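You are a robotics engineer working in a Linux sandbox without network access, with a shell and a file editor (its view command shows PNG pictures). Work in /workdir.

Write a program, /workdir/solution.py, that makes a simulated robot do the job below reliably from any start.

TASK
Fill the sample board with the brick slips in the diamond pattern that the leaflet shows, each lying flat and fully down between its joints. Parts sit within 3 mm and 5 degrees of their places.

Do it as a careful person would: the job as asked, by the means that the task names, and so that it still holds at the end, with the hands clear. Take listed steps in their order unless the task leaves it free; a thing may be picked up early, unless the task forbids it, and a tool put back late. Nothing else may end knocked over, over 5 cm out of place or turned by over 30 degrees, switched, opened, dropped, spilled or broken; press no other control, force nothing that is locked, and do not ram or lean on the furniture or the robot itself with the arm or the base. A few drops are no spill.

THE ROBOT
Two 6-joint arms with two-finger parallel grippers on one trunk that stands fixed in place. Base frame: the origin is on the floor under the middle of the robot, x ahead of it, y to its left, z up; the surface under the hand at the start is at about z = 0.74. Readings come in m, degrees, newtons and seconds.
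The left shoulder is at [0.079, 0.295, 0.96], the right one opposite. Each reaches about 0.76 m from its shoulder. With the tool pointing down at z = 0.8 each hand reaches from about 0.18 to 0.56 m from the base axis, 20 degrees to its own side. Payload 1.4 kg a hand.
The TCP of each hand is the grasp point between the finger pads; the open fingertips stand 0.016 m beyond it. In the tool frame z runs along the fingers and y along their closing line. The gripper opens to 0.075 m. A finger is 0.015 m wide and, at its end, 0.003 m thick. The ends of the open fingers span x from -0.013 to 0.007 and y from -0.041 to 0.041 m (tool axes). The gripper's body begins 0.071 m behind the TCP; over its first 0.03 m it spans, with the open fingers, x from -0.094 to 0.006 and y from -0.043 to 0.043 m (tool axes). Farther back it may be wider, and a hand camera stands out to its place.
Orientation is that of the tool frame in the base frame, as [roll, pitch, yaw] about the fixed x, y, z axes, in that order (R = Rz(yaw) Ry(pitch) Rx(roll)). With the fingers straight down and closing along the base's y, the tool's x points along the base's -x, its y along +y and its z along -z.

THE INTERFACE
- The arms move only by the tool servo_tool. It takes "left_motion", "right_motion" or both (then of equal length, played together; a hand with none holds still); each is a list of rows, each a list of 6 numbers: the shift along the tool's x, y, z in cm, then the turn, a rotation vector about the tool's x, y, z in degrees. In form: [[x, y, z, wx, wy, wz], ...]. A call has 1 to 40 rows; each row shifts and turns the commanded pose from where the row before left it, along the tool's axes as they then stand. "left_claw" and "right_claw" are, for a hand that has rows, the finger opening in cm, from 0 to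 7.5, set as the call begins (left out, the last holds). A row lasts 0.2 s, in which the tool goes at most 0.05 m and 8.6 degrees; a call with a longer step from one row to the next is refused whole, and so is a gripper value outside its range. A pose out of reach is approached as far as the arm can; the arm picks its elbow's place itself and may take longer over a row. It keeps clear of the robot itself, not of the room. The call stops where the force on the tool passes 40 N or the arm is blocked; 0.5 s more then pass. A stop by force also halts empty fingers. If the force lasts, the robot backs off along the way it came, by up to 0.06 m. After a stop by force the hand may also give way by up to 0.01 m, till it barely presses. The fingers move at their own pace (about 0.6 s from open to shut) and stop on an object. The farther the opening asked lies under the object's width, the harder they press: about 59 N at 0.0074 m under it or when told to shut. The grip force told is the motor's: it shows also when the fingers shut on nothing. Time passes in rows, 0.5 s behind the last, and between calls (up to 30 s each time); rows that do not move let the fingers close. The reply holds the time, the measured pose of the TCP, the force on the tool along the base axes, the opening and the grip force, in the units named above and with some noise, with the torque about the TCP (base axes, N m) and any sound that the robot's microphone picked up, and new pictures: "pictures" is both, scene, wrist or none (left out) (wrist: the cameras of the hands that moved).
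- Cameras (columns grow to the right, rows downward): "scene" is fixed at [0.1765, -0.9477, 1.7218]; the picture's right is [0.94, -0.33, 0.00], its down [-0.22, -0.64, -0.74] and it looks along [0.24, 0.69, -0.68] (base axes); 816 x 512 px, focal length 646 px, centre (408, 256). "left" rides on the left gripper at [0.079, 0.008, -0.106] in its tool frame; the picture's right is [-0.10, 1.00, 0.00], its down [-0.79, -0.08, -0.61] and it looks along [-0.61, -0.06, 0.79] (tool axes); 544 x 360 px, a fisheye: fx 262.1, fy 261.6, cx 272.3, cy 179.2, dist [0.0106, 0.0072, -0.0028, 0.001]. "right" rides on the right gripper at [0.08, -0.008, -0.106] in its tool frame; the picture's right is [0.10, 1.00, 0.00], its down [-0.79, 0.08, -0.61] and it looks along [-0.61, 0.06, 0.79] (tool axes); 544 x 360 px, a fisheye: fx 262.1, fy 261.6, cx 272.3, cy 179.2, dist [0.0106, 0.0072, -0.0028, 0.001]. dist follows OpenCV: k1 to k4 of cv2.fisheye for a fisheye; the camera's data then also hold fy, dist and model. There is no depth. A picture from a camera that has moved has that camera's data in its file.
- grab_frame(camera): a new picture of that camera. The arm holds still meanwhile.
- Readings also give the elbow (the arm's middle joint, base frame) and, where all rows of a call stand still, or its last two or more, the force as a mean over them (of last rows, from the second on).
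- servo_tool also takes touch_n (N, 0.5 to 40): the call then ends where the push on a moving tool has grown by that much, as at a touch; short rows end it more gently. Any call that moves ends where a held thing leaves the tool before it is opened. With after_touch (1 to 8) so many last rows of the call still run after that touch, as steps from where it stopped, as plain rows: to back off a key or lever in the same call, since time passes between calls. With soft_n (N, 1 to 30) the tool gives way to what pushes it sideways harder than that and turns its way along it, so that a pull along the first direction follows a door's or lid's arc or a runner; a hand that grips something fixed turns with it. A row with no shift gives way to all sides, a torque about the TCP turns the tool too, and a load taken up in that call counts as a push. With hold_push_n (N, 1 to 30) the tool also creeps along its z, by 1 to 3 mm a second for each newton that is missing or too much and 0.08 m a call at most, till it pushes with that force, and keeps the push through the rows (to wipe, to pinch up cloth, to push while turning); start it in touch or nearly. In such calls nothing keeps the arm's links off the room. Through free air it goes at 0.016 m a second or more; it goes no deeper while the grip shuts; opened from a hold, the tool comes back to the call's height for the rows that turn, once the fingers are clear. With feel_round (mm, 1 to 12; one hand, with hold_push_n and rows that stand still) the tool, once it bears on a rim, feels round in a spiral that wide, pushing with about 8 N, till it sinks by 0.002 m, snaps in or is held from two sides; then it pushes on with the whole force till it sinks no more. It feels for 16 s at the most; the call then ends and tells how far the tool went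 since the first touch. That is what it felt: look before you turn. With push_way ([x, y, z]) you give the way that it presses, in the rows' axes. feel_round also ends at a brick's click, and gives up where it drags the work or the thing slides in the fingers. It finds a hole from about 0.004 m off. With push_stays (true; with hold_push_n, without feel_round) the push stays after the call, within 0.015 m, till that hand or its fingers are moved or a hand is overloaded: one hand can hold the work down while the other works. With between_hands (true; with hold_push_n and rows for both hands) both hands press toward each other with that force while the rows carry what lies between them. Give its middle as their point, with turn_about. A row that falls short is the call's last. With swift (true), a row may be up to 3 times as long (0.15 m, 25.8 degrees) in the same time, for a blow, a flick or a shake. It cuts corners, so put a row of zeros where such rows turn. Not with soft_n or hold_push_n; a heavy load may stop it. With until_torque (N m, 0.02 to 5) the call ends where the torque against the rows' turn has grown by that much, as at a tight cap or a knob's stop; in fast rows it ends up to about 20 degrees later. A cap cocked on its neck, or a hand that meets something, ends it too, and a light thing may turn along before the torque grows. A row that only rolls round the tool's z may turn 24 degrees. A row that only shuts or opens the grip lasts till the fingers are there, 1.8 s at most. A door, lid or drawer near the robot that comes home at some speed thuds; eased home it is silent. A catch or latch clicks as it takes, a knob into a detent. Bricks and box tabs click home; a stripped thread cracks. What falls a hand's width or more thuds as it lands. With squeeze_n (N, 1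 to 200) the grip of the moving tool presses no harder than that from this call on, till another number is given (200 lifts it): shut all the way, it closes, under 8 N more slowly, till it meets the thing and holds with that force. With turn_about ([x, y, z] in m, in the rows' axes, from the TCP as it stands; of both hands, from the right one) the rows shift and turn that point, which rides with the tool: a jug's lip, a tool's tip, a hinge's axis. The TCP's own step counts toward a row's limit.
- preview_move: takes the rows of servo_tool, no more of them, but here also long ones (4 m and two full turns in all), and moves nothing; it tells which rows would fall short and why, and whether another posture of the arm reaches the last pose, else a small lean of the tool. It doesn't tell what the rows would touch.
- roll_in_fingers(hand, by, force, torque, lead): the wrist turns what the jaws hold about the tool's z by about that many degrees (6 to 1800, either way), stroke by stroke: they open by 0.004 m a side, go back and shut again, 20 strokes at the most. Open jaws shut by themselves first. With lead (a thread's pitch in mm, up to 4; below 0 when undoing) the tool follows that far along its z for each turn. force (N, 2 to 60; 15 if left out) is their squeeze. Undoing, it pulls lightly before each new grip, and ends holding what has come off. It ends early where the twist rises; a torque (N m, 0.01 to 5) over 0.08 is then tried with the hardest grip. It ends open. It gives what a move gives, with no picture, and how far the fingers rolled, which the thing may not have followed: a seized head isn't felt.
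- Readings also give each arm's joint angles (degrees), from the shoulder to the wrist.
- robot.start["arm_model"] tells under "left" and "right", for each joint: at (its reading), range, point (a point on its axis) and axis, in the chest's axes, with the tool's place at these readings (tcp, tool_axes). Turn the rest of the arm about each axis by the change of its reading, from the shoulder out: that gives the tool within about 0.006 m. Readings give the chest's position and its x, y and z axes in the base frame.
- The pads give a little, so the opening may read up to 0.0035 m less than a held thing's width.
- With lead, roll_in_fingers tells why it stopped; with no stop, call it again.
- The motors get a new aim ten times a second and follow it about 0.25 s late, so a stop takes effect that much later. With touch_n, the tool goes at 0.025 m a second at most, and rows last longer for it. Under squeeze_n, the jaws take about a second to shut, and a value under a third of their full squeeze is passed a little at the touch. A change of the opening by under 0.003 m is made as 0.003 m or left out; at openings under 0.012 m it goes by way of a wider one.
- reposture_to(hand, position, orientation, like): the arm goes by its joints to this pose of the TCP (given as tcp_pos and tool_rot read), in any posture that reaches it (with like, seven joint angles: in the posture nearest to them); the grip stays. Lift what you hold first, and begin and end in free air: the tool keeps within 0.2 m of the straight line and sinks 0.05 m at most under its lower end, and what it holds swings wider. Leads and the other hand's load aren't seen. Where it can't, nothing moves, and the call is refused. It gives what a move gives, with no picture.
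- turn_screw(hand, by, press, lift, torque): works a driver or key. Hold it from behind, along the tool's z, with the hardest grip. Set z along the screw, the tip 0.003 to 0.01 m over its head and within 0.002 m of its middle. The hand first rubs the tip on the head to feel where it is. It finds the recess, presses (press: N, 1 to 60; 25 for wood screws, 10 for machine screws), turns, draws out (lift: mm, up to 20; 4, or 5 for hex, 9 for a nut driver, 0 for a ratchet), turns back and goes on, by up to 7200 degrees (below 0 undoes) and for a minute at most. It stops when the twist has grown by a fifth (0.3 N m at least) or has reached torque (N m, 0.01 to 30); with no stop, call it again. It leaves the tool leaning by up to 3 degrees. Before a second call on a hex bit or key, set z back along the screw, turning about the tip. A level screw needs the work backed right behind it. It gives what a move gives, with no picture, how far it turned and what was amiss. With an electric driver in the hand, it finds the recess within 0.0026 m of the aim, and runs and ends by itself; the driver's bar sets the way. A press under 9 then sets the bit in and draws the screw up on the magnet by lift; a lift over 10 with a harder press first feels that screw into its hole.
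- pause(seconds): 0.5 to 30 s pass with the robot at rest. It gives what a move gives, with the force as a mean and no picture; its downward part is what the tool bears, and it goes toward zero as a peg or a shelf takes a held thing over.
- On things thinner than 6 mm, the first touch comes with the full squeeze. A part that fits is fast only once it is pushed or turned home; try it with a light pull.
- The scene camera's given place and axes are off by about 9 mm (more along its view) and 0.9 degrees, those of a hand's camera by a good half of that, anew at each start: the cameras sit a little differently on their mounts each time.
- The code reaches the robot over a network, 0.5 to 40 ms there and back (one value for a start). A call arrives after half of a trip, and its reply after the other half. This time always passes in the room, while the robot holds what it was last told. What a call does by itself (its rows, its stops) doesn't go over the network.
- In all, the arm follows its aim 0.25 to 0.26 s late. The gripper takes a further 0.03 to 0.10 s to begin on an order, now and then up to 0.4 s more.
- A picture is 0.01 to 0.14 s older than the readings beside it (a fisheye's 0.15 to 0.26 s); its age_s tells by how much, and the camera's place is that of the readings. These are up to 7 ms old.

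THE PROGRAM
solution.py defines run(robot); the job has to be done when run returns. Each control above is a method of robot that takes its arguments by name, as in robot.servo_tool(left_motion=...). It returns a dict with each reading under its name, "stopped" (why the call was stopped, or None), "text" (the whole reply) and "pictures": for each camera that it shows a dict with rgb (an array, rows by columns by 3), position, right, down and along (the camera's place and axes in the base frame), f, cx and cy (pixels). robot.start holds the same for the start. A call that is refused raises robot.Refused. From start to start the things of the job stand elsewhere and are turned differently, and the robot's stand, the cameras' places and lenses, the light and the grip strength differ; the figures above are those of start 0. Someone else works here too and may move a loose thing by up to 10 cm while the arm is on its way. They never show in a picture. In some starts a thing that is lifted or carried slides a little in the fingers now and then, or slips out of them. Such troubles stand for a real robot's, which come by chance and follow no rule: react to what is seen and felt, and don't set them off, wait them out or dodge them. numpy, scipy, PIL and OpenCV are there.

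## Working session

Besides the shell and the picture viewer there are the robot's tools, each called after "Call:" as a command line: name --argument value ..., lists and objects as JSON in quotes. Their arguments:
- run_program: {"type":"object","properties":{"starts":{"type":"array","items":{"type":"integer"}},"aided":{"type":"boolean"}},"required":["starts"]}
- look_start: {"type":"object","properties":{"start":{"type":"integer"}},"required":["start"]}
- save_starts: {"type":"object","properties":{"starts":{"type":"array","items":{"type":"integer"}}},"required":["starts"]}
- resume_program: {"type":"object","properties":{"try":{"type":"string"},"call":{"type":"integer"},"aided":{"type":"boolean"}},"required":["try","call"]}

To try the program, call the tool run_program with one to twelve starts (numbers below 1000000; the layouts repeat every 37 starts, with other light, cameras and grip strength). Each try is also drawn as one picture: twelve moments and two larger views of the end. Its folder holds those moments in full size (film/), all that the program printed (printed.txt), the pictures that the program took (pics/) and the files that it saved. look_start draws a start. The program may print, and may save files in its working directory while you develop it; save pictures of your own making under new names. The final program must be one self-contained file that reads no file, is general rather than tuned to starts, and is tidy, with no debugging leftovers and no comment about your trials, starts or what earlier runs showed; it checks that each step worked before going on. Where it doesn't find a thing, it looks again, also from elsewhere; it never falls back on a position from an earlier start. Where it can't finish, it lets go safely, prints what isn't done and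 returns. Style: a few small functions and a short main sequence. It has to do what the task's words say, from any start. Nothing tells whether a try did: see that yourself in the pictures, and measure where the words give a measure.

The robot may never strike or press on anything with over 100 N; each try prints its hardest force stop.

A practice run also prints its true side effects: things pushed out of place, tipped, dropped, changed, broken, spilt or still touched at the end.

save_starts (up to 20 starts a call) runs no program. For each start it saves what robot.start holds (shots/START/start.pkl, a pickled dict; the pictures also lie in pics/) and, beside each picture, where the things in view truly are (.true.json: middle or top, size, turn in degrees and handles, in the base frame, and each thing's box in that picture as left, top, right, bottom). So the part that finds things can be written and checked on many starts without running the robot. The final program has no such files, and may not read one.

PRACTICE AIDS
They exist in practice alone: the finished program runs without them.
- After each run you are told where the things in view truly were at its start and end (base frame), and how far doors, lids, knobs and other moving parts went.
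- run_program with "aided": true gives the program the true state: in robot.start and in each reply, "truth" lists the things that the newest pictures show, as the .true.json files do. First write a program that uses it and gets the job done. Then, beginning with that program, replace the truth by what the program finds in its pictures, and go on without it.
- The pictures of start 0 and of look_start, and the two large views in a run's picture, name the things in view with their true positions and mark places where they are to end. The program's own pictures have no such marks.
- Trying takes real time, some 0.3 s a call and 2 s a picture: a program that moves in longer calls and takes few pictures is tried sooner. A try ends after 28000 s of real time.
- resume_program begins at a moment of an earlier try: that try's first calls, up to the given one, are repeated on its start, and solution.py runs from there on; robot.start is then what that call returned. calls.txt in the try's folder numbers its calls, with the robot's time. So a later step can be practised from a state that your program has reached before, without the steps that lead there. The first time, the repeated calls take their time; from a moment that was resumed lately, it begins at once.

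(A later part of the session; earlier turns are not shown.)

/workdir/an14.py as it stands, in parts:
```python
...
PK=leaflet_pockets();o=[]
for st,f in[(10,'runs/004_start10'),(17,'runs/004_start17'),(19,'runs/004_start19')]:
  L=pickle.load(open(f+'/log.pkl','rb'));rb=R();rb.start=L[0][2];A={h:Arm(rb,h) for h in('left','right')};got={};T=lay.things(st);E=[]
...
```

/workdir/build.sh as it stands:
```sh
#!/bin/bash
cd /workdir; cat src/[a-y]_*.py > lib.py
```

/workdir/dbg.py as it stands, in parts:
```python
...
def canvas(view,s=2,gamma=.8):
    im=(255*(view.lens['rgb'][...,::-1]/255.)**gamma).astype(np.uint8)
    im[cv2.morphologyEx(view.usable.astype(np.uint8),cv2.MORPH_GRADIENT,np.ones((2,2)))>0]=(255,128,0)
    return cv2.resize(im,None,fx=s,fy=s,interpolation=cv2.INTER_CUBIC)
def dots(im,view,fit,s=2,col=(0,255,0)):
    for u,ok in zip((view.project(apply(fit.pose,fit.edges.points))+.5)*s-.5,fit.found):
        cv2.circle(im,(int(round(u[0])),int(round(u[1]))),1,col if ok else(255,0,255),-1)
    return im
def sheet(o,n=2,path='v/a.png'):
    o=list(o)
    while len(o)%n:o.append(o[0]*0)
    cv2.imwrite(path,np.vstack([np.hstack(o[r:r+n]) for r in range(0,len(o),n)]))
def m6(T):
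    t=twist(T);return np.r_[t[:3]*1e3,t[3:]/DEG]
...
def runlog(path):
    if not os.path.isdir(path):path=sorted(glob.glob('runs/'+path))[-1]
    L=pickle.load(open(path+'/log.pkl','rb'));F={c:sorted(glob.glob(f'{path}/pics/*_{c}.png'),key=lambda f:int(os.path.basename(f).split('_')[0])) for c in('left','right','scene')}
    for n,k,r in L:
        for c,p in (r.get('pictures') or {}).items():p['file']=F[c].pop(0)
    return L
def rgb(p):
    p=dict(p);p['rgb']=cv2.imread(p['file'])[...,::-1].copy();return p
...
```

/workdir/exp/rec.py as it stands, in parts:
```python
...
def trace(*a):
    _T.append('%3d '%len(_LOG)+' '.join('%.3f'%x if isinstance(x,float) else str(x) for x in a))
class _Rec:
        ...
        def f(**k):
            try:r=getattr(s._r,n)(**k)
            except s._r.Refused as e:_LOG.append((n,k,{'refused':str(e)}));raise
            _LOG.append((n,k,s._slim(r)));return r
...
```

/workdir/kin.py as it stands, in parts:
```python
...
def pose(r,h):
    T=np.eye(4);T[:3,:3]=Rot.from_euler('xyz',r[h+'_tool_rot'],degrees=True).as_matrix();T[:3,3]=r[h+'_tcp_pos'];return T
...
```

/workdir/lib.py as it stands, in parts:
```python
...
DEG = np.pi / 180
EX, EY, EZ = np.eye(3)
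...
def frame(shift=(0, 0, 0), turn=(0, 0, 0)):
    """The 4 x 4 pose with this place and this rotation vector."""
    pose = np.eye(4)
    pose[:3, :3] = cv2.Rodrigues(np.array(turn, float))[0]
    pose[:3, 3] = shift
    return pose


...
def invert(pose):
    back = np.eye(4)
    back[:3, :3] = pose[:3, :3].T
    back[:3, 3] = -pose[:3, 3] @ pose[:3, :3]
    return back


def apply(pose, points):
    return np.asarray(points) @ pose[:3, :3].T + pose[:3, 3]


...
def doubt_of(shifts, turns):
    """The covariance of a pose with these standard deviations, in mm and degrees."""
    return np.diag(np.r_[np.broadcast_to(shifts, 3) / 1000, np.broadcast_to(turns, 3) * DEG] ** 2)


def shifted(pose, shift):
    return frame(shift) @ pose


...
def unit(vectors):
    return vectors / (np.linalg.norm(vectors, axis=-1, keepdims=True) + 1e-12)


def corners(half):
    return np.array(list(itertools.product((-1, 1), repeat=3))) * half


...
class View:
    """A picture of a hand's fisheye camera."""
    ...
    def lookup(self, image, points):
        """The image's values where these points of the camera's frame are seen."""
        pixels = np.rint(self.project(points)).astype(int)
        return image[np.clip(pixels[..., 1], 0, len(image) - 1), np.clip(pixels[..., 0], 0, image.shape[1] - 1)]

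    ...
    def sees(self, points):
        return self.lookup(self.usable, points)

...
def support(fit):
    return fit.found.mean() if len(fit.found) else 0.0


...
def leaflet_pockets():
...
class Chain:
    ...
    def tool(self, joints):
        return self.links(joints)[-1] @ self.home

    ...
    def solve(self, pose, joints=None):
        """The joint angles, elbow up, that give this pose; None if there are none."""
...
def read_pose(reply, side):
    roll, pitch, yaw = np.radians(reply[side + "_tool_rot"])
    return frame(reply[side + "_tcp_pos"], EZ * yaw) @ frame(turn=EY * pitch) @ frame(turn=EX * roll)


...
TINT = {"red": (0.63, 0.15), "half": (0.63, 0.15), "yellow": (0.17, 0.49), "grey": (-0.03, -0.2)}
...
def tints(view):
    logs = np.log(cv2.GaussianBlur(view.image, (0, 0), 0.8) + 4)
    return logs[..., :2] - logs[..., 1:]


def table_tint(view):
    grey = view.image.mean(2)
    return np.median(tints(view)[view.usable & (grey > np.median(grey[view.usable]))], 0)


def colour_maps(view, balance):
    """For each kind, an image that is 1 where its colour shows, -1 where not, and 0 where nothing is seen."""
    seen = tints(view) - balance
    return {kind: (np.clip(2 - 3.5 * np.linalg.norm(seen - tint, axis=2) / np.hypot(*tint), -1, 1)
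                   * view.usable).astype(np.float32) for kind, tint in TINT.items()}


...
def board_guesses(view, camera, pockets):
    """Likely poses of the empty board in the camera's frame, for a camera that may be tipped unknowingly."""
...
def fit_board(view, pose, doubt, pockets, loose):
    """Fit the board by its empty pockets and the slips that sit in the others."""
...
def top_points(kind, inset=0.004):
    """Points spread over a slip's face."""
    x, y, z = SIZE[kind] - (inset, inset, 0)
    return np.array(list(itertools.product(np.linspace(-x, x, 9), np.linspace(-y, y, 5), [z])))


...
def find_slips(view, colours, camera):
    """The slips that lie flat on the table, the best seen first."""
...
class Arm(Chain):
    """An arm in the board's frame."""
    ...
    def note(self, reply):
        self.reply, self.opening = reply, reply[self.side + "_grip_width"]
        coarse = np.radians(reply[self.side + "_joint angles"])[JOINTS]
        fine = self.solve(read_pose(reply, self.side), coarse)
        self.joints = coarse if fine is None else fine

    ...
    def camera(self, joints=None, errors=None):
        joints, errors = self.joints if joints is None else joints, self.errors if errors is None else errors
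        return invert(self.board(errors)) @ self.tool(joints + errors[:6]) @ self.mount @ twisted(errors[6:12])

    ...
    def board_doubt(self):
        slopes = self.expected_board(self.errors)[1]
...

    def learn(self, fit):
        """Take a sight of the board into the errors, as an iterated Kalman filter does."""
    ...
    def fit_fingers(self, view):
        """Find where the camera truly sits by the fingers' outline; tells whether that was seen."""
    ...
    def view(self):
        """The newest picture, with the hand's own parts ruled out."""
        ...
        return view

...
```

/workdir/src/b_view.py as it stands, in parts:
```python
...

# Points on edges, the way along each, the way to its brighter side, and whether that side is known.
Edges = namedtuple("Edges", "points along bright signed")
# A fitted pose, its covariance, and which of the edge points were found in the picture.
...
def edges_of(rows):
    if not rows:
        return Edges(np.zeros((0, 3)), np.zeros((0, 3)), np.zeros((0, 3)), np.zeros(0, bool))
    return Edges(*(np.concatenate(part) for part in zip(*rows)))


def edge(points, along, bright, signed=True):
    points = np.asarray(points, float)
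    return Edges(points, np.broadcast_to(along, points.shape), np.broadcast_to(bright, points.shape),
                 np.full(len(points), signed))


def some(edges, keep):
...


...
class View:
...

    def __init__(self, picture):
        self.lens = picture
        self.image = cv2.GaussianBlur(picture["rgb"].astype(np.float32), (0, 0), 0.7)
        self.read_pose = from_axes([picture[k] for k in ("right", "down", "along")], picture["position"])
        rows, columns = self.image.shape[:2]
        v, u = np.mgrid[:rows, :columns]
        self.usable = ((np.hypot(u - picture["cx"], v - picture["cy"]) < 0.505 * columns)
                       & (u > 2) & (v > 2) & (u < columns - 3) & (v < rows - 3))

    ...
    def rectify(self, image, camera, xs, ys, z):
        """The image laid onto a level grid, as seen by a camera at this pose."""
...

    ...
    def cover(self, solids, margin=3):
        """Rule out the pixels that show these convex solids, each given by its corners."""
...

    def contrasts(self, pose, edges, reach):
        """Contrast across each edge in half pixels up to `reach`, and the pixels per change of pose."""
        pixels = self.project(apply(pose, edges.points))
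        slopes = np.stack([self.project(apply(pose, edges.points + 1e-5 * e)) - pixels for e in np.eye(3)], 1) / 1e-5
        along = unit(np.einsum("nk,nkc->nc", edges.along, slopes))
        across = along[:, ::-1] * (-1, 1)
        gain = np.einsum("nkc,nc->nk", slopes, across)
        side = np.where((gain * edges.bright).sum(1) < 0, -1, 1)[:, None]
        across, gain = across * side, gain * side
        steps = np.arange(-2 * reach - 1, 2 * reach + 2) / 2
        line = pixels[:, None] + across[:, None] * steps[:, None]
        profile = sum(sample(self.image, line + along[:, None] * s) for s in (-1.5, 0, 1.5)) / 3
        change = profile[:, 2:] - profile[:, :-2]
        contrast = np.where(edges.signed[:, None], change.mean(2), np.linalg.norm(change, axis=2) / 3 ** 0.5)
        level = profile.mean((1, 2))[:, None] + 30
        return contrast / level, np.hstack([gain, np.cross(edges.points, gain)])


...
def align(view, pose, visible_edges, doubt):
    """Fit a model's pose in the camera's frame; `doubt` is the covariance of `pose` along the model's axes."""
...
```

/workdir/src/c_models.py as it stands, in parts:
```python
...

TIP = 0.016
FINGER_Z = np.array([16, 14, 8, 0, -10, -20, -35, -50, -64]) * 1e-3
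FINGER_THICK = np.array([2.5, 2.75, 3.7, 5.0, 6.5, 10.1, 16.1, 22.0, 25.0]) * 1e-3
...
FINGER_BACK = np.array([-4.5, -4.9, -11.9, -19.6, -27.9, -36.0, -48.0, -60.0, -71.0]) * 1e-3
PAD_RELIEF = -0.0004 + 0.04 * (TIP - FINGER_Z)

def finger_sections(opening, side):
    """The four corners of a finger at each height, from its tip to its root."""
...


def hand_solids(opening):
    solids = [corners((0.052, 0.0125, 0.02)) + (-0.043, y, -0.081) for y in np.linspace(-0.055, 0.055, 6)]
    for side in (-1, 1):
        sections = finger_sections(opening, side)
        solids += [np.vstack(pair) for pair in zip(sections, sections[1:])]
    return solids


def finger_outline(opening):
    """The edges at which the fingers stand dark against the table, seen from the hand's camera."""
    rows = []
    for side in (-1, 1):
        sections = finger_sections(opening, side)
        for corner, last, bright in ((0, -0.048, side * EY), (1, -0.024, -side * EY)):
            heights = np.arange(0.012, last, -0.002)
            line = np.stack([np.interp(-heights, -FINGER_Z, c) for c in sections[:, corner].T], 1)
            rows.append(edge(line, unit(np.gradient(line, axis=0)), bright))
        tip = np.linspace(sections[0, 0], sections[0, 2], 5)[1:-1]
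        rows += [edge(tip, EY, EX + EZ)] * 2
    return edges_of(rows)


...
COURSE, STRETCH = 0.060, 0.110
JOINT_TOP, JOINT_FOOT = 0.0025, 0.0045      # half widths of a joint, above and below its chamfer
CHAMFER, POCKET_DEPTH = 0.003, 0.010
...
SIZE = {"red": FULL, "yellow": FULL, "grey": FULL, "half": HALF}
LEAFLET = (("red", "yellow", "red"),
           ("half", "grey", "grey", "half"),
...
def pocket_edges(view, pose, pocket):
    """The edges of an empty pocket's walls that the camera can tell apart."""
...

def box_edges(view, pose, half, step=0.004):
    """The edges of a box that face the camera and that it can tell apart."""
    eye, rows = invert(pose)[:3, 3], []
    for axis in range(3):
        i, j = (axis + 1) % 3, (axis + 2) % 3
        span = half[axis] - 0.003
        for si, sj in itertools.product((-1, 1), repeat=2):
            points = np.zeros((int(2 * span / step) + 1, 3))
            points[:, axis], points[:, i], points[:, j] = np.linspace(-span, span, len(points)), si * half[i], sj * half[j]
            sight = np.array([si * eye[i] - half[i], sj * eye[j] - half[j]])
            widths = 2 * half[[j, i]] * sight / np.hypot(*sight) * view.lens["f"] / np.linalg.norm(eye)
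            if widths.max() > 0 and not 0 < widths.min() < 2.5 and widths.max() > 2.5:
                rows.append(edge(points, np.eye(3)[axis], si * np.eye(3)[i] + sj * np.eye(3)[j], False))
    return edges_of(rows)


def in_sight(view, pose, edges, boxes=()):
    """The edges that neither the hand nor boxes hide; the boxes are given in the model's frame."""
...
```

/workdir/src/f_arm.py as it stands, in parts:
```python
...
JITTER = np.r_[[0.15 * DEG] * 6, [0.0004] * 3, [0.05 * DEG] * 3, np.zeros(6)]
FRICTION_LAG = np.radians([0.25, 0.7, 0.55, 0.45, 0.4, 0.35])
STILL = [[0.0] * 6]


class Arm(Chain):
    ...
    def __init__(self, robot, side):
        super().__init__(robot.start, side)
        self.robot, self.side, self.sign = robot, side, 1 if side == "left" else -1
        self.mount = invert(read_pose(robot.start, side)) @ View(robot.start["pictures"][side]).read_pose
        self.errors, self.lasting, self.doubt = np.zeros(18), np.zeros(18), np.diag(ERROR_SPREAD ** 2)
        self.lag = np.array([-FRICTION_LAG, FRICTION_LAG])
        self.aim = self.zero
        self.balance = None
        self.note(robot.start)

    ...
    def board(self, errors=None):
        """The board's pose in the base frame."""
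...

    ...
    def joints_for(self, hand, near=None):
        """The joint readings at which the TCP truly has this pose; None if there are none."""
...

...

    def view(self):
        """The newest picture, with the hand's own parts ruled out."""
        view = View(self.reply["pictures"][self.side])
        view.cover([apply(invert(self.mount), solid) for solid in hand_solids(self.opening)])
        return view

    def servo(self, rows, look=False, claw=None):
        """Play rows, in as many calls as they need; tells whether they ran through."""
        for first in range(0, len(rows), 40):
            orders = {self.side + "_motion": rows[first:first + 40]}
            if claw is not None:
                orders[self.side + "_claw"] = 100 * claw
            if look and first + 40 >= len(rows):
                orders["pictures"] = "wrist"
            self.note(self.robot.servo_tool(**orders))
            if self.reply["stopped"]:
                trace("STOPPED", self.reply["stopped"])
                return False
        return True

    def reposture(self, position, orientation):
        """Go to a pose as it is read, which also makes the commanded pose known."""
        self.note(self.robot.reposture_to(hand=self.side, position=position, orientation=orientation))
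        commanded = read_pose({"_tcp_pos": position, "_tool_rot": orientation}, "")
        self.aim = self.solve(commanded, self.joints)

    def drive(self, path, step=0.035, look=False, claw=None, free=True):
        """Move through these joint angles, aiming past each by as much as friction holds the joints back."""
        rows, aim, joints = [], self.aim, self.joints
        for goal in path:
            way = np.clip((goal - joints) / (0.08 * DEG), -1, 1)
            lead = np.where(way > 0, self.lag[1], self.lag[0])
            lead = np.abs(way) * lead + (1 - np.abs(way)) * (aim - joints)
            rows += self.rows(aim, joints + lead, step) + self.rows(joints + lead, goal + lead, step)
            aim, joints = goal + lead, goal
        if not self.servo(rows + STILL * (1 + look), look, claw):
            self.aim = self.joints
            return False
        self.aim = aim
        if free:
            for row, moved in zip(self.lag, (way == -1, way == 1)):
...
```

View /workdir/v/a.png

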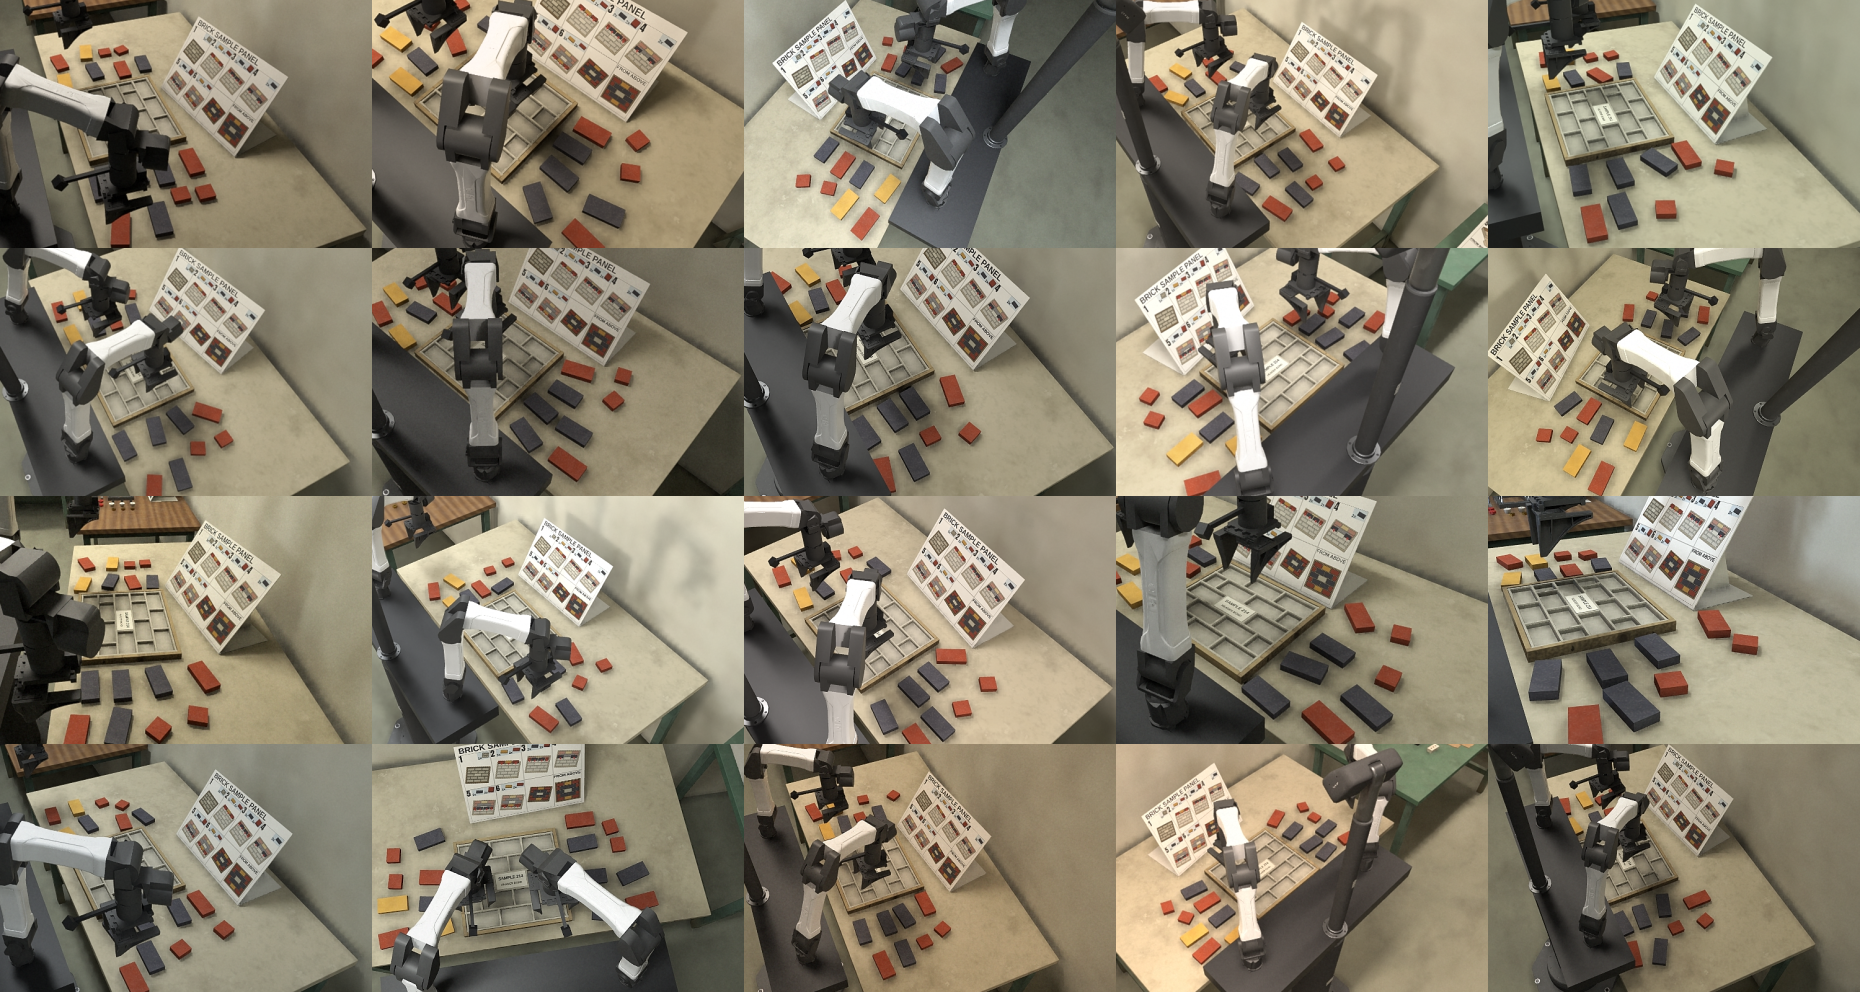

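```bash
cd /workdir && cat >> dbg.py <<'E'
import lib
lib.trace=lambda *a:None
class _R:
    def __init__(s,st):s.start=st
def full(r):
    r=dict(r);r['pictures']={c:rgb(p) for c,p in r['pictures'].items()};return r
def replay(path):
    L=runlog(path);R=_R(full(L[0][2]));A={s:Arm(R,s) for s in('left','right')};PK=leaflet_pockets();seen=set()
    for i,(n,k,r) in enumerate(L[1:],2):
        for c in (r.get('pictures') or {}):
            if c=='scene':continue
            a=A[c];a.note(full(r))
            if c not in seen:
                a.fit_fingers(View(a.reply['pictures'][c]));v=a.view()
                F=max([fit_board(v,g,doubt_of(6,2.5),PK,[]) for g in board_guesses(v,a.camera(),PK)[:3]],key=lambda f:f.found.sum());a.learn(F);seen.add(c);a.first=True
            else:
                v=a.view();F=fit_board(v,invert(a.camera()),a.board_doubt(),PK,[]);a.first=False
                if support(F)>.65 and len(F.found)>80:a.learn(F)
            yield i,a,v
E
cat > t.py <<'E'
from dbg import *
out=[]
for path in('005*','006*','007*','008*','004_start10','004_start17'):
    T={k:[] for k in TINT};n=0
    try:
      for i,a,v in replay(path):
        if a.first:
            a.balance=table_tint(v);P=np.array([p.middle-(0,0,.01) for p in leaflet_pockets()]);P=apply(invert(a.camera()),P);P=P[v.sees(P)]
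            t=v.lookup(tints(v),P);a.b2=np.median(t,0);a.l2=np.median(v.lookup(v.image.mean(2),P));print(path,a.side,'table',a.balance,'floor-table',a.b2-a.balance,t.std(0),a.l2);n=0
        n+=1
        if n>5:continue
        for s in find_slips(v,colour_maps(v,a.balance),a.camera()):
            P=apply(invert(a.camera())@s.pose,top_points(s.kind))
            if v.sees(P).all():T[s.kind].append(np.r_[np.median(v.lookup(tints(v),P),0)-a.b2,np.log(np.median(v.lookup(v.image.mean(2),P))/a.l2)])
    except Exception as e:print(path,repr(e))
    for k in T:
        if T[k]:print('   ',k,len(T[k]),np.mean(T[k],0),np.min(T[k],0),np.max(T[k],0))
E
python t.py
```

```text
005* ValueError('too many values to unpack (expected 3)')
006* ValueError('too many values to unpack (expected 3)')
007* left table [0.03 0.1 ] floor-table [ 0. -0.] [0.   0.01] 147.37494
    red 2 [ 0.66  0.21 -0.67] [ 0.66  0.2  -0.77] [ 0.67  0.22 -0.57]
    half 5 [ 0.63  0.18 -0.38] [ 0.62  0.17 -0.44] [ 0.65  0.19 -0.34]
    grey 3 [-0.02 -0.16 -0.65] [-0.02 -0.16 -0.7 ] [-0.01 -0.16 -0.58]
008* left table [0.03 0.1 ] floor-table [ 0. -0.] [0.   0.01] 146.74243
008* right table [0.01 0.09] floor-table [-0. -0.] [0.   0.01] 176.66835
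    red 4 [ 0.65  0.19 -0.63] [ 0.63  0.18 -0.78] [ 0.67  0.22 -0.35]
    half 7 [ 0.64  0.18 -0.53] [ 0.62  0.17 -1.1 ] [ 0.67  0.21 -0.33]
    grey 11 [-0.01 -0.16 -0.85] [-0.02 -0.17 -1.1 ] [-0.01 -0.14 -0.57]
004_start10 left table [0.09 0.19] floor-table [ 0.   -0.01] [0.01 0.01] 165.91736
004_start10 right table [0.08 0.17] floor-table [ 0. -0.] [0.01 0.02] 178.55798
004_start17 left table [0.1 0.2] floor-table [-0. -0.] [0.01 0.01] 126.9081
004_start17 right table [0.1  0.18] floor-table [-0.   -0.02] [0.01 0.02] 147.84554
```

```bash
cd /workdir && cp -r src src_old && python - <<'E'
import re
def sub(path,pairs):
    s=open(path).read()
    for a,b in pairs:
        assert s.count(a)==1,(path,a,s.count(a))
        s=s.replace(a,b)
    open(path,'w').write(s)
sub('src/b_view.py',[
('''# Points on edges, the way along each, the way to its brighter side, and whether that side is known.
Edges = namedtuple("Edges", "points along bright signed")''',
'''# Points on edges, the way along each, the way across it, and the blend of colours that rises that way.
Edges = namedtuple("Edges", "points along across blend")
BRIGHTNESS, ANY_CHANGE = np.ones(3) / 3, np.zeros(3)'''),
('''    if not rows:
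        return Edges(np.zeros((0, 3)), np.zeros((0, 3)), np.zeros((0, 3)), np.zeros(0, bool))
    return Edges(*(np.concatenate(part) for part in zip(*rows)))''',
'''    return Edges(*(np.concatenate(part) for part in zip(np.zeros((4, 0, 3)), *rows)))'''),
('''def edge(points, along, bright, signed=True):
    points = np.asarray(points, float)
    return Edges(points, np.broadcast_to(along, points.shape), np.broadcast_to(bright, points.shape),
                 np.full(len(points), signed))''',
'''def edge(points, along, across, blend=BRIGHTNESS):
    return Edges(*np.broadcast_arrays(points, along, across, blend))'''),
('edges.bright).sum','edges.across).sum'),
('''        contrast = np.where(edges.signed[:, None], change.mean(2), np.linalg.norm(change, axis=2) / 3 ** 0.5)''',
'''        contrast = np.where(edges.blend.any(1)[:, None], np.einsum("nsc,nc->ns", change, edges.blend),
                            np.linalg.norm(change, axis=2) / 3 ** 0.5)'''),
('''    def __init__(self, picture):
        self.lens = picture
        self.image = cv2.GaussianBlur(picture["rgb"].astype(np.float32), (0, 0), 0.7)''',
'''    def __init__(self, picture, balance=1.0):
        self.lens = picture
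        self.image = cv2.GaussianBlur((picture["rgb"] * balance).astype(np.float32), (0, 0), 0.7)'''),
])
sub('src/c_models.py',[
('''TIP = 0.016
FINGER_Z = np.array([16, 14, 8, 0, -10, -20, -35, -50, -64]) * 1e-3''','''TIP = 0.016
FINGER_Z = np.array([13.3, 11.3, 5.3, -2.7, -12.7, -22.7, -37.7, -52.7, -66.7]) * 1e-3'''),
('0.04 * (TIP - FINGER_Z)','0.04 * (FINGER_Z[0] - FINGER_Z)'),
('(-0.043, y, -0.081)','(-0.043, y, -0.0837)'),
('((0, -0.048, side * EY), (1, -0.024, -side * EY))','((0, -0.0507, side * EY), (1, -0.0267, -side * EY))'),
('np.arange(0.012, last, -0.002)','np.arange(0.0093, last, -0.002)'),
('''def finger_outline(opening):''','''def hand_points(opening):
    """Points that mark out the fingers, the gripper's body and the camera."""
    fingers = np.vstack([finger_sections(opening, side) for side in (-1, 1)]).reshape(-1, 3) + EZ * (TIP - FINGER_Z[0])
    body = itertools.product(np.linspace(-0.094, 0.008, 4), np.linspace(-0.066, 0.066, 5), (-0.066, -0.101))
    return np.vstack([fingers, list(body), corners(0.02) + (0.087, 0, -0.115)])


def finger_outline(opening):'''),
('''def box_edges(view, pose, half, step=0.004):
    """The edges of a box that face the camera and that it can tell apart."""
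    eye, rows = invert(pose)[:3, 3], []''','''def slip_edges(view, pose, kind, step=0.004):
    """The edges of a slip that face the camera and that it can tell apart; its outline is sought by its colour."""
    eye, half, rows = invert(pose)[:3, 3], SIZE[kind], []'''),
('''            if widths.max() > 0 and not 0 < widths.min() < 2.5 and widths.max() > 2.5:
                rows.append(edge(points, np.eye(3)[axis], si * np.eye(3)[i] + sj * np.eye(3)[j], False))''',
'''            if widths.max() > 2.5 and not 0 < widths.min() < 2.5:
                blend = BLEND[kind] if widths.min() <= 0 else ANY_CHANGE
                rows.append(edge(points, np.eye(3)[axis], -si * np.eye(3)[i] - sj * np.eye(3)[j], blend))'''),
('''LEAFLET = (''','''# A slip's tint against the board's (log of red over green, and of green over blue), how far that may stray,
# and a blend of red, green and blue that is high on the slip and nought on the board.
TINT = {"red": (0.64, 0.18), "half": (0.64, 0.18), "yellow": (0.18, 0.52), "grey": (-0.02, -0.18)}
TINT_SPREAD = {"red": 0.33, "half": 0.33, "yellow": 0.22, "grey": 0.115}
BLEND = {"red": (1.0, -0.5, -0.5), "half": (1.0, -0.5, -0.5), "yellow": (0.5, 0.3, -0.8), "grey": (-1.2, -1.2, 2.4)}
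LEAFLET = ('''),
])
E
cat > src/e_finding.py <<'E'


# ---------------------------------------------------------------- finding the board and the slips

TABLE = -0.022                              # the table's height in the board's frame
BOARD_BOX = (frame(EZ * TABLE), np.array([0.165, 0.18, -TABLE]))
GRID = 0.003
Slip = namedtuple("Slip", "kind pose")


def white_balance(view, camera, pockets):
    """The gains of red, green and blue that make the floors of the pockets grey."""
    floors = apply(invert(camera), [pocket.middle - EZ * POCKET_DEPTH for pocket in pockets])
    colours = view.lookup(cv2.blur(view.image, (7, 7)), floors[view.sees(floors)])
    return np.median(colours.mean(1, keepdims=True) / colours, 0)


def colour_maps(view):
    """For each kind, an image that is 1 where its colour shows, -1 where not, and 0 where nothing is seen."""
    logs = np.log(cv2.GaussianBlur(view.image, (0, 0), 0.8) + 4)
    tints = logs[..., :2] - logs[..., 1:]
    return {kind: (np.clip(2.3 - 2.3 * np.linalg.norm(tints - tint, axis=2) / TINT_SPREAD[kind], -1, 1)
                   * view.usable).astype(np.float32) for kind, tint in TINT.items()}


def turned_grid(reach, yaw):
    """The coordinates of a square of grid cells, in axes that are turned by `yaw`."""
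    steps = GRID * np.arange(-int(reach / GRID), int(reach / GRID) + 1)
    return np.stack(np.meshgrid(steps, steps, indexing="ij"), -1) @ frame(turn=EZ * yaw)[:2, :2]


def ridges(image):
    return cv2.GaussianBlur(image, (0, 0), 0.8) - cv2.GaussianBlur(image, (0, 0), 2.5)


def joint_pattern(pockets, yaw):
    cells = turned_grid(0.21, yaw)
    inside = (np.abs(cells) < (2.5 * COURSE + JOINT_TOP, 1.5 * STRETCH + JOINT_TOP)).all(2)
    for pocket in pockets:
        inside &= (np.abs(cells - pocket.middle[:2]) > pocket.cell - JOINT_TOP).any(2)
    return ridges(inside.astype(np.float32))


def board_guesses(view, camera, pockets):
    """Likely poses of the board in the camera's frame, for a camera that may be tipped unknowingly."""
    xs = ys = np.arange(-0.39, 0.39, GRID)
    patterns = {yaw: joint_pattern(pockets, yaw) for yaw in np.radians(np.arange(-18, 19, 3))}
    relief, guesses = np.log(view.image.mean(2) + 10), []
    for tip in itertools.product(np.radians([-7, -3.5, 0, 3.5, 7]), repeat=2):
        tipped = frame(camera[:3, 3], tip + (0,)) @ shifted(camera, -camera[:3, 3])
        level = np.clip(ridges(view.rectify(relief, tipped, xs, ys, 0)), -0.1, 0.1)
        level *= cv2.erode(view.rectify(view.usable.astype(np.uint8), tipped, xs, ys, 0), np.ones((5, 5)))
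        for yaw, pattern in patterns.items():
            _, score, _, (j, i) = cv2.minMaxLoc(cv2.filter2D(level, -1, pattern, borderType=cv2.BORDER_CONSTANT))
            guesses.append((score, invert(tipped) @ frame((xs[i], ys[j], 0), EZ * yaw)))
    return [pose for _, pose in sorted(guesses, key=lambda guess: -guess[0])[:4]]


def slip_boxes(slips, margin=-0.0005):
    return [(slip.pose, SIZE[slip.kind] + margin) for slip in slips]


def seated(pockets):
    return [Slip(pocket.kind, pocket.seat) for pocket in pockets if pocket.filled]


def fit_board(view, pose, doubt, pockets, loose):
    """Fit the board by its empty pockets and the slips that sit in the others."""
    def visible_edges(pose):
        rows = [pocket_edges(view, pose, pocket) for pocket in pockets if not pocket.filled]
        for slip in seated(pockets):
            edges = slip_edges(view, pose @ slip.pose, slip.kind, 0.007)
            turn = slip.pose[:3, :3].T
            edges = Edges(apply(slip.pose, edges.points), edges.along @ turn, edges.across @ turn, edges.blend)
            rows.append(some(edges, edges.points[:, 2] > 0.008))
        return in_sight(view, pose, edges_of(rows), slip_boxes(seated(pockets) + loose))

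    first = align(view, pose, visible_edges, doubt)
    return align(view, first.pose, visible_edges, doubt_of(2, 0.7))


def fit_slip(view, camera, slip, doubt, others=()):
    """Fit a slip whose pose in the board's frame is roughly known; gives the slip and the fit."""
    def visible_edges(pose):
        boxes = [(invert(camera @ pose) @ box, half) for box, half in slip_boxes(others) + [BOARD_BOX]]
        return in_sight(view, pose, slip_edges(view, pose, slip.kind), boxes)

    fit = align(view, invert(camera) @ slip.pose, visible_edges, doubt)
    return Slip(slip.kind, camera @ fit.pose), fit


def face_points(slip, inset=0.004):
    """Points spread over a slip's face, in the board's frame."""
    x, y, z = SIZE[slip.kind] - (inset, inset, 0)
    return apply(slip.pose, list(itertools.product(np.linspace(-x, x, 9), np.linspace(-y, y, 5), [z])))


def colour_share(view, colours, camera, slip):
    """From 1 if the slip's whole face shows its colour to -1 if it shows another; 0 if it is hidden."""
    return view.lookup(colours[slip.kind], apply(invert(camera), face_points(slip))).mean()


def in_full_view(view, camera, slip):
    """Whether the camera is near enough and high enough over a slip, with little of it hidden."""
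    sight = camera[:3, 3] - slip.pose[:3, 3]
    shown = view.sees(apply(invert(camera), face_points(slip, -0.004)))
    return np.linalg.norm(sight) < 0.36 and unit(sight)[2] > 0.5 and shown.mean() > 0.8


def footprint_pattern(kind, yaw):
    outside = (np.abs(turned_grid(0.066, yaw)) - SIZE[kind][:2]).max(2)
    inside, ring = outside < -0.001, (outside > 0.001) & (outside < 0.008)
    return (inside / inside.sum() - 0.5 * ring / ring.sum()).astype(np.float32)


def slip_guesses(view, colours, camera, floor):
    """Slips that would explain the colours if they lay flat at this height, with a score for each."""
    xs, ys = (camera[axis, 3] + np.arange(-0.33, 0.33, GRID) for axis in (0, 1))
    yaws = np.radians(np.arange(0, 180, 7.5))
    for kind, half in SIZE.items():
        ground = np.minimum(*(view.rectify(colours[kind], camera, xs, ys, floor + z) for z in (0.012, 2 * half[2])))
        scores = np.array([cv2.filter2D(ground, -1, footprint_pattern(kind, yaw)) for yaw in yaws])
        best = scores.max(0)
        for i, j in np.argwhere((best > 0.6) & (best == cv2.dilate(best, np.ones((11, 11))))):
            guess = Slip(kind, frame((xs[i], ys[j], floor + half[2]), EZ * yaws[scores[:, i, j].argmax()]))
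            yield best[i, j], guess
            if kind == "half":
                yield best[i, j], Slip(kind, guess.pose @ frame(turn=EZ * 90 * DEG))


def touches(points, boxes):
    return any((np.abs(apply(invert(pose), points)) < half).all(1).any() for pose, half in boxes)


def overlap(one, other):
    """Whether two slips would take up the same room."""
    return any(touches(face_points(a, 0.012) - 0.01 * a.pose[:3, 2], slip_boxes([b]))
               for a, b in ((one, other), (other, one)))


def on_board(slip):
    return (np.abs(face_points(slip, 0)[:, :2]) < BOARD_BOX[1][:2]).all(1).any()


def find_slips(view, camera, placed, strays):
    """The loose slips in full view: those flat on the table and, if asked, strays that lie anyhow on the board."""
    colours, found = colour_maps(view), []
    searches = [(TABLE, doubt_of((4, 4, 1.5), (0.6, 0.6, 6)))]
    searches += [(floor, doubt_of(5, (12, 7, 6))) for floor in (-0.008, 0.004) if strays]
    for floor, doubt in searches:
        for score, guess in slip_guesses(view, colours, camera, floor):
            if floor != TABLE and not on_board(guess) or any(overlap(guess, slip) for slip in placed):
                continue
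            slip, fit = fit_slip(view, camera, guess, doubt, placed)
            if support(fit) > 0.65 and in_full_view(view, camera, slip):
                found.append((score + 2 * support(fit) + 0.004 * fit.found.sum() + 0.1 * (floor == TABLE), slip))
    slips = []
    for _, slip in sorted(found, key=lambda pair: -pair[0]):
        if not any(overlap(slip, other) for other in slips):
            slips.append(slip)
    return slips
E
python - <<'E'
s=open('/workdir/src/f_arm.py').read()
head=s[:s.index('    def view(self):')]
head=head.replace('FRICTION_LAG = np.radians([0.25, 0.7, 0.55, 0.45, 0.4, 0.35])','FRICTION = np.radians([0.15, 0.5, 0.27, 0.15, 0.17, 0.15])    # how far each joint trails its command')
head=head.replace('STILL = [[0.0] * 6]\n','STILL = [[0.0] * 6]\nSTAND_FRONT, STAND_TOP = 0.167, 0.878       # the robot keeps its hands out of the stand that it is built on\n')
head=head.replace('''        self.lag = np.array([-FRICTION_LAG, FRICTION_LAG])
        self.aim = self.zero
        self.balance = None
''','''        self.aim, self.sag, self.slack = self.zero, np.zeros(6), np.zeros(6)
        self.balance = 1.0
''')
tail='''    def view(self):
        """The newest picture, with the hand's own parts ruled out."""
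        view = View(self.reply["pictures"][self.side], self.balance)
        view.cover([apply(invert(self.mount), solid) for solid in hand_solids(self.opening)])
        return view

    def strain(self, hand, opening, rise=0.04):
        """How near a pose, and the way up from it, come to the arm's limits: 0 if at ease, inf if beyond them."""
        if np.linalg.norm(apply(self.board(), hand[:3, 3]) - self.points[1]) > 0.76:
            return np.inf
        raised = self.joints_for(shifted(hand, EZ * rise))
        joints = None if raised is None else self.joints_for(hand, raised)
        if joints is None:
            return np.inf
        room = np.minimum(joints - self.limits[0], self.limits[1] - joints) - 4 * DEG
        room[2] = min(raised[2], joints[2]) - 22 * DEG
        points = apply(self.tool(joints), hand_points(opening))
        gap = np.maximum(points[:, 0] - STAND_FRONT, points[:, 2] - STAND_TOP).min()
        ease = np.r_[room / np.radians([8, 8, 20, 8, 8, 8]), gap / 0.006]
        return np.inf if ease.min() < 0 else np.clip(1 - ease, 0, 1).sum()

    def servo(self, rows, look=False, claw=None):
        """Play rows, in as many calls as they need; tells whether they ran through."""
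        for first in range(0, len(rows), 40):
            orders = {self.side + "_motion": rows[first:first + 40]}
            if claw is not None:
                orders[self.side + "_claw"] = 100 * claw
            if look and first + 40 >= len(rows):
                orders["pictures"] = "wrist"
            self.note(self.robot.servo_tool(**orders))
            if self.reply["stopped"]:
                trace("STOPPED", self.reply["stopped"])
                self.aim = self.joints
                return False
        return True

    def reposture(self, position, orientation):
        """Go to a pose as it is read, which also makes the commanded pose known."""
        self.note(self.robot.reposture_to(hand=self.side, position=position, orientation=orientation))
        commanded = read_pose({"_tcp_pos": position, "_tool_rot": orientation}, "")
        self.aim, self.sag, self.slack = self.solve(commanded, self.joints), np.zeros(6), np.zeros(6)

    def drive(self, path, step=0.01, look=False, claw=None, free=True):
        """Move through these joint angles, aiming past each by as much as weight and friction hold the joints back."""
        if any(goal is None for goal in path):
            return False
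        rows, joints = [], self.joints
        for goal in path:
            way = np.clip((goal - joints) / (0.08 * DEG), -1, 1)
            self.slack = self.slack + np.abs(way) * (np.sign(way) * FRICTION - self.slack)
            lead = self.sag + self.slack
            start = joints + lead if not rows else self.aim
            rows = (rows or self.rows(self.aim, start, 0.01)) + self.rows(start, goal + lead, step)
            self.aim, joints = goal + lead, goal
        if not self.servo(rows + STILL * (1 + look), look, claw):
            return False
        if free:
            self.sag = np.clip(self.aim - self.joints - self.slack, -2.5 * DEG, 2.5 * DEG)
        return True

    def miss(self, hand):
        """How far the ends of a slip between the fingers are from where this pose has them; height counts less."""
        points = np.array([[-0.04, 0, 0.02], [0.04, 0, 0.02]])
        return np.linalg.norm((apply(self.hand(), points) - apply(hand, points)) * (1, 1, 0.4), axis=1).max()

    def go(self, *hands, **manner):
        """Go a short way through these poses; tells whether nothing stopped the arm."""
        done = self.drive([self.joints_for(hand, self.joints) for hand in hands], **manner)
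        trace("  go", m6(invert(frame(hands[-1][:3, 3])) @ self.hand() @ invert(shifted(hands[-1], -hands[-1][:3, 3]))), self.reply[self.side + "_ft_force"])
        return done

    def close_in(self, hand, heights, within):
        """Step down through these heights over a pose, correcting on the way; tells whether the last was met."""
        for i, height in enumerate(heights + heights[-1:] * 3):
            goal = shifted(hand, EZ * height)
            if not self.go(goal):
                return False
            if i + 1 >= len(heights) and self.miss(goal) < within:
                break
        return self.miss(goal) < 3 * within

    def travel(self, hands, lowest, load=(), **manner):
        """Go a long way through poses, keeping the hand and the points of its load above a height."""
        points, path = np.vstack([hand_points(self.opening), *load]), [self.joints]
        for hand in hands:
            goal = self.joints_for(hand)
            if goal is not None:
                path += list(np.linspace(path[-1], goal, 2 + int(np.abs(goal - path[-1]).max() / (15 * DEG)))[1:])
        for i, joints in enumerate(path[:-1]):
            on_way = self.hand(joints)
            raised = self.joints_for(shifted(on_way, EZ * max(0, lowest - apply(on_way, points)[:, 2].min())), joints)
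            path[i] = joints if raised is None else raised
        return goal is not None and self.drive(path, step=0.035, **manner)

    def claw(self, opening):
        return self.servo(STILL * 3, claw=opening)

    def look(self):
        while not self.servo(STILL, look=True) and self.side not in self.reply["pictures"]:
            pass
'''
open('/workdir/src/f_arm.py','w').write(head+tail)
E
./build.sh; sed -i 's/^def m6(T):/def m6(T):/' dbg.py; echo "lib.m6=m6" >> dbg.py
cat > t.py <<'E'
from dbg import *
import time
o=[]
for path in('007*',):
      for i,a,v in replay(path):
        if a.first:
            a.balance=white_balance(v,a.camera(),leaflet_pockets());print(a.balance,m6(invert(read_pose(a.reply,a.side))@v.read_pose@invert(a.mount)))
        if i in(7,8,29,30,48,49):
            t=time.time();S=find_slips(v,a.camera(),[],True);print(i,time.time()-t)
            im=boxes(canvas(v,1.5),v,a.camera(),S,1.5)
            for s in S:print('  ',s.kind,m6(s.pose))
            if i in(29,48):
                pk=leaflet_pockets()[13];s,f=fit_slip(v,a.camera(),Slip('red',pk.seat),doubt_of(3,(6,4,2)));print('seat',support(f),m6(invert(pk.seat)@s.pose));dots(im,v,f,1.5)
            o.append(im)
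sheet(o,2)
E
python t.py
```

```text
[0.95 0.98 1.08] [ 6.68  1.16  3.31  0.46  0.13 -0.42]
7 2.047606945037842
   red [ 50.51 253.81 -13.6    0.1   -0.06 112.98]
   half [134.54 396.06 -12.87  -0.02   0.05 100.59]
   half [ 51.95 404.71 -12.51  -0.01   0.03  97.05]
   yellow [-127.48  263.15  -13.24   -0.08    0.03   90.4 ]
   half [-119.33  419.29  -12.79    0.05    0.02   84.29]
   grey [-43.32 267.32 -12.16   0.39  -0.21  97.39]
8 2.059950351715088
   red [ 50.55 253.84 -14.01  -0.26   0.24 112.96]
   grey [-43.54 267.19 -12.61  -0.87  -0.76  97.17]
29 2.125725746154785
   red [-119.93  109.54   -2.26   -0.05    0.32   89.99]
   half [-119.2   135.67   14.59   -1.06   -1.94   -0.02]
seat 0.9868421052631579 [-0.43 -0.07 -2.18  0.14  0.15  0.  ]
30 2.0096588134765625
   yellow [-128.22  263.71  -16.27   -0.1     0.4    90.63]
   grey [-44.66 268.22 -13.92  -0.5    0.24  97.91]
   grey [147.56 264.59 -14.37   0.78   0.4   79.7 ]
48 2.1073954105377197
   red [-113.85  112.55    2.66    6.09    6.06   89.65]
   half [-107.18  134.86   14.61    0.23   -0.76   -0.24]
seat 1.0 [-0.35 -0.06 -2.49 -0.58  0.55  0.24]
49 2.0177626609802246
   half [ 53.23 403.92 -15.64  -0.15  -0.3   97.48]
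   grey [146.59 265.17 -13.48   1.16   0.02  79.84]
```

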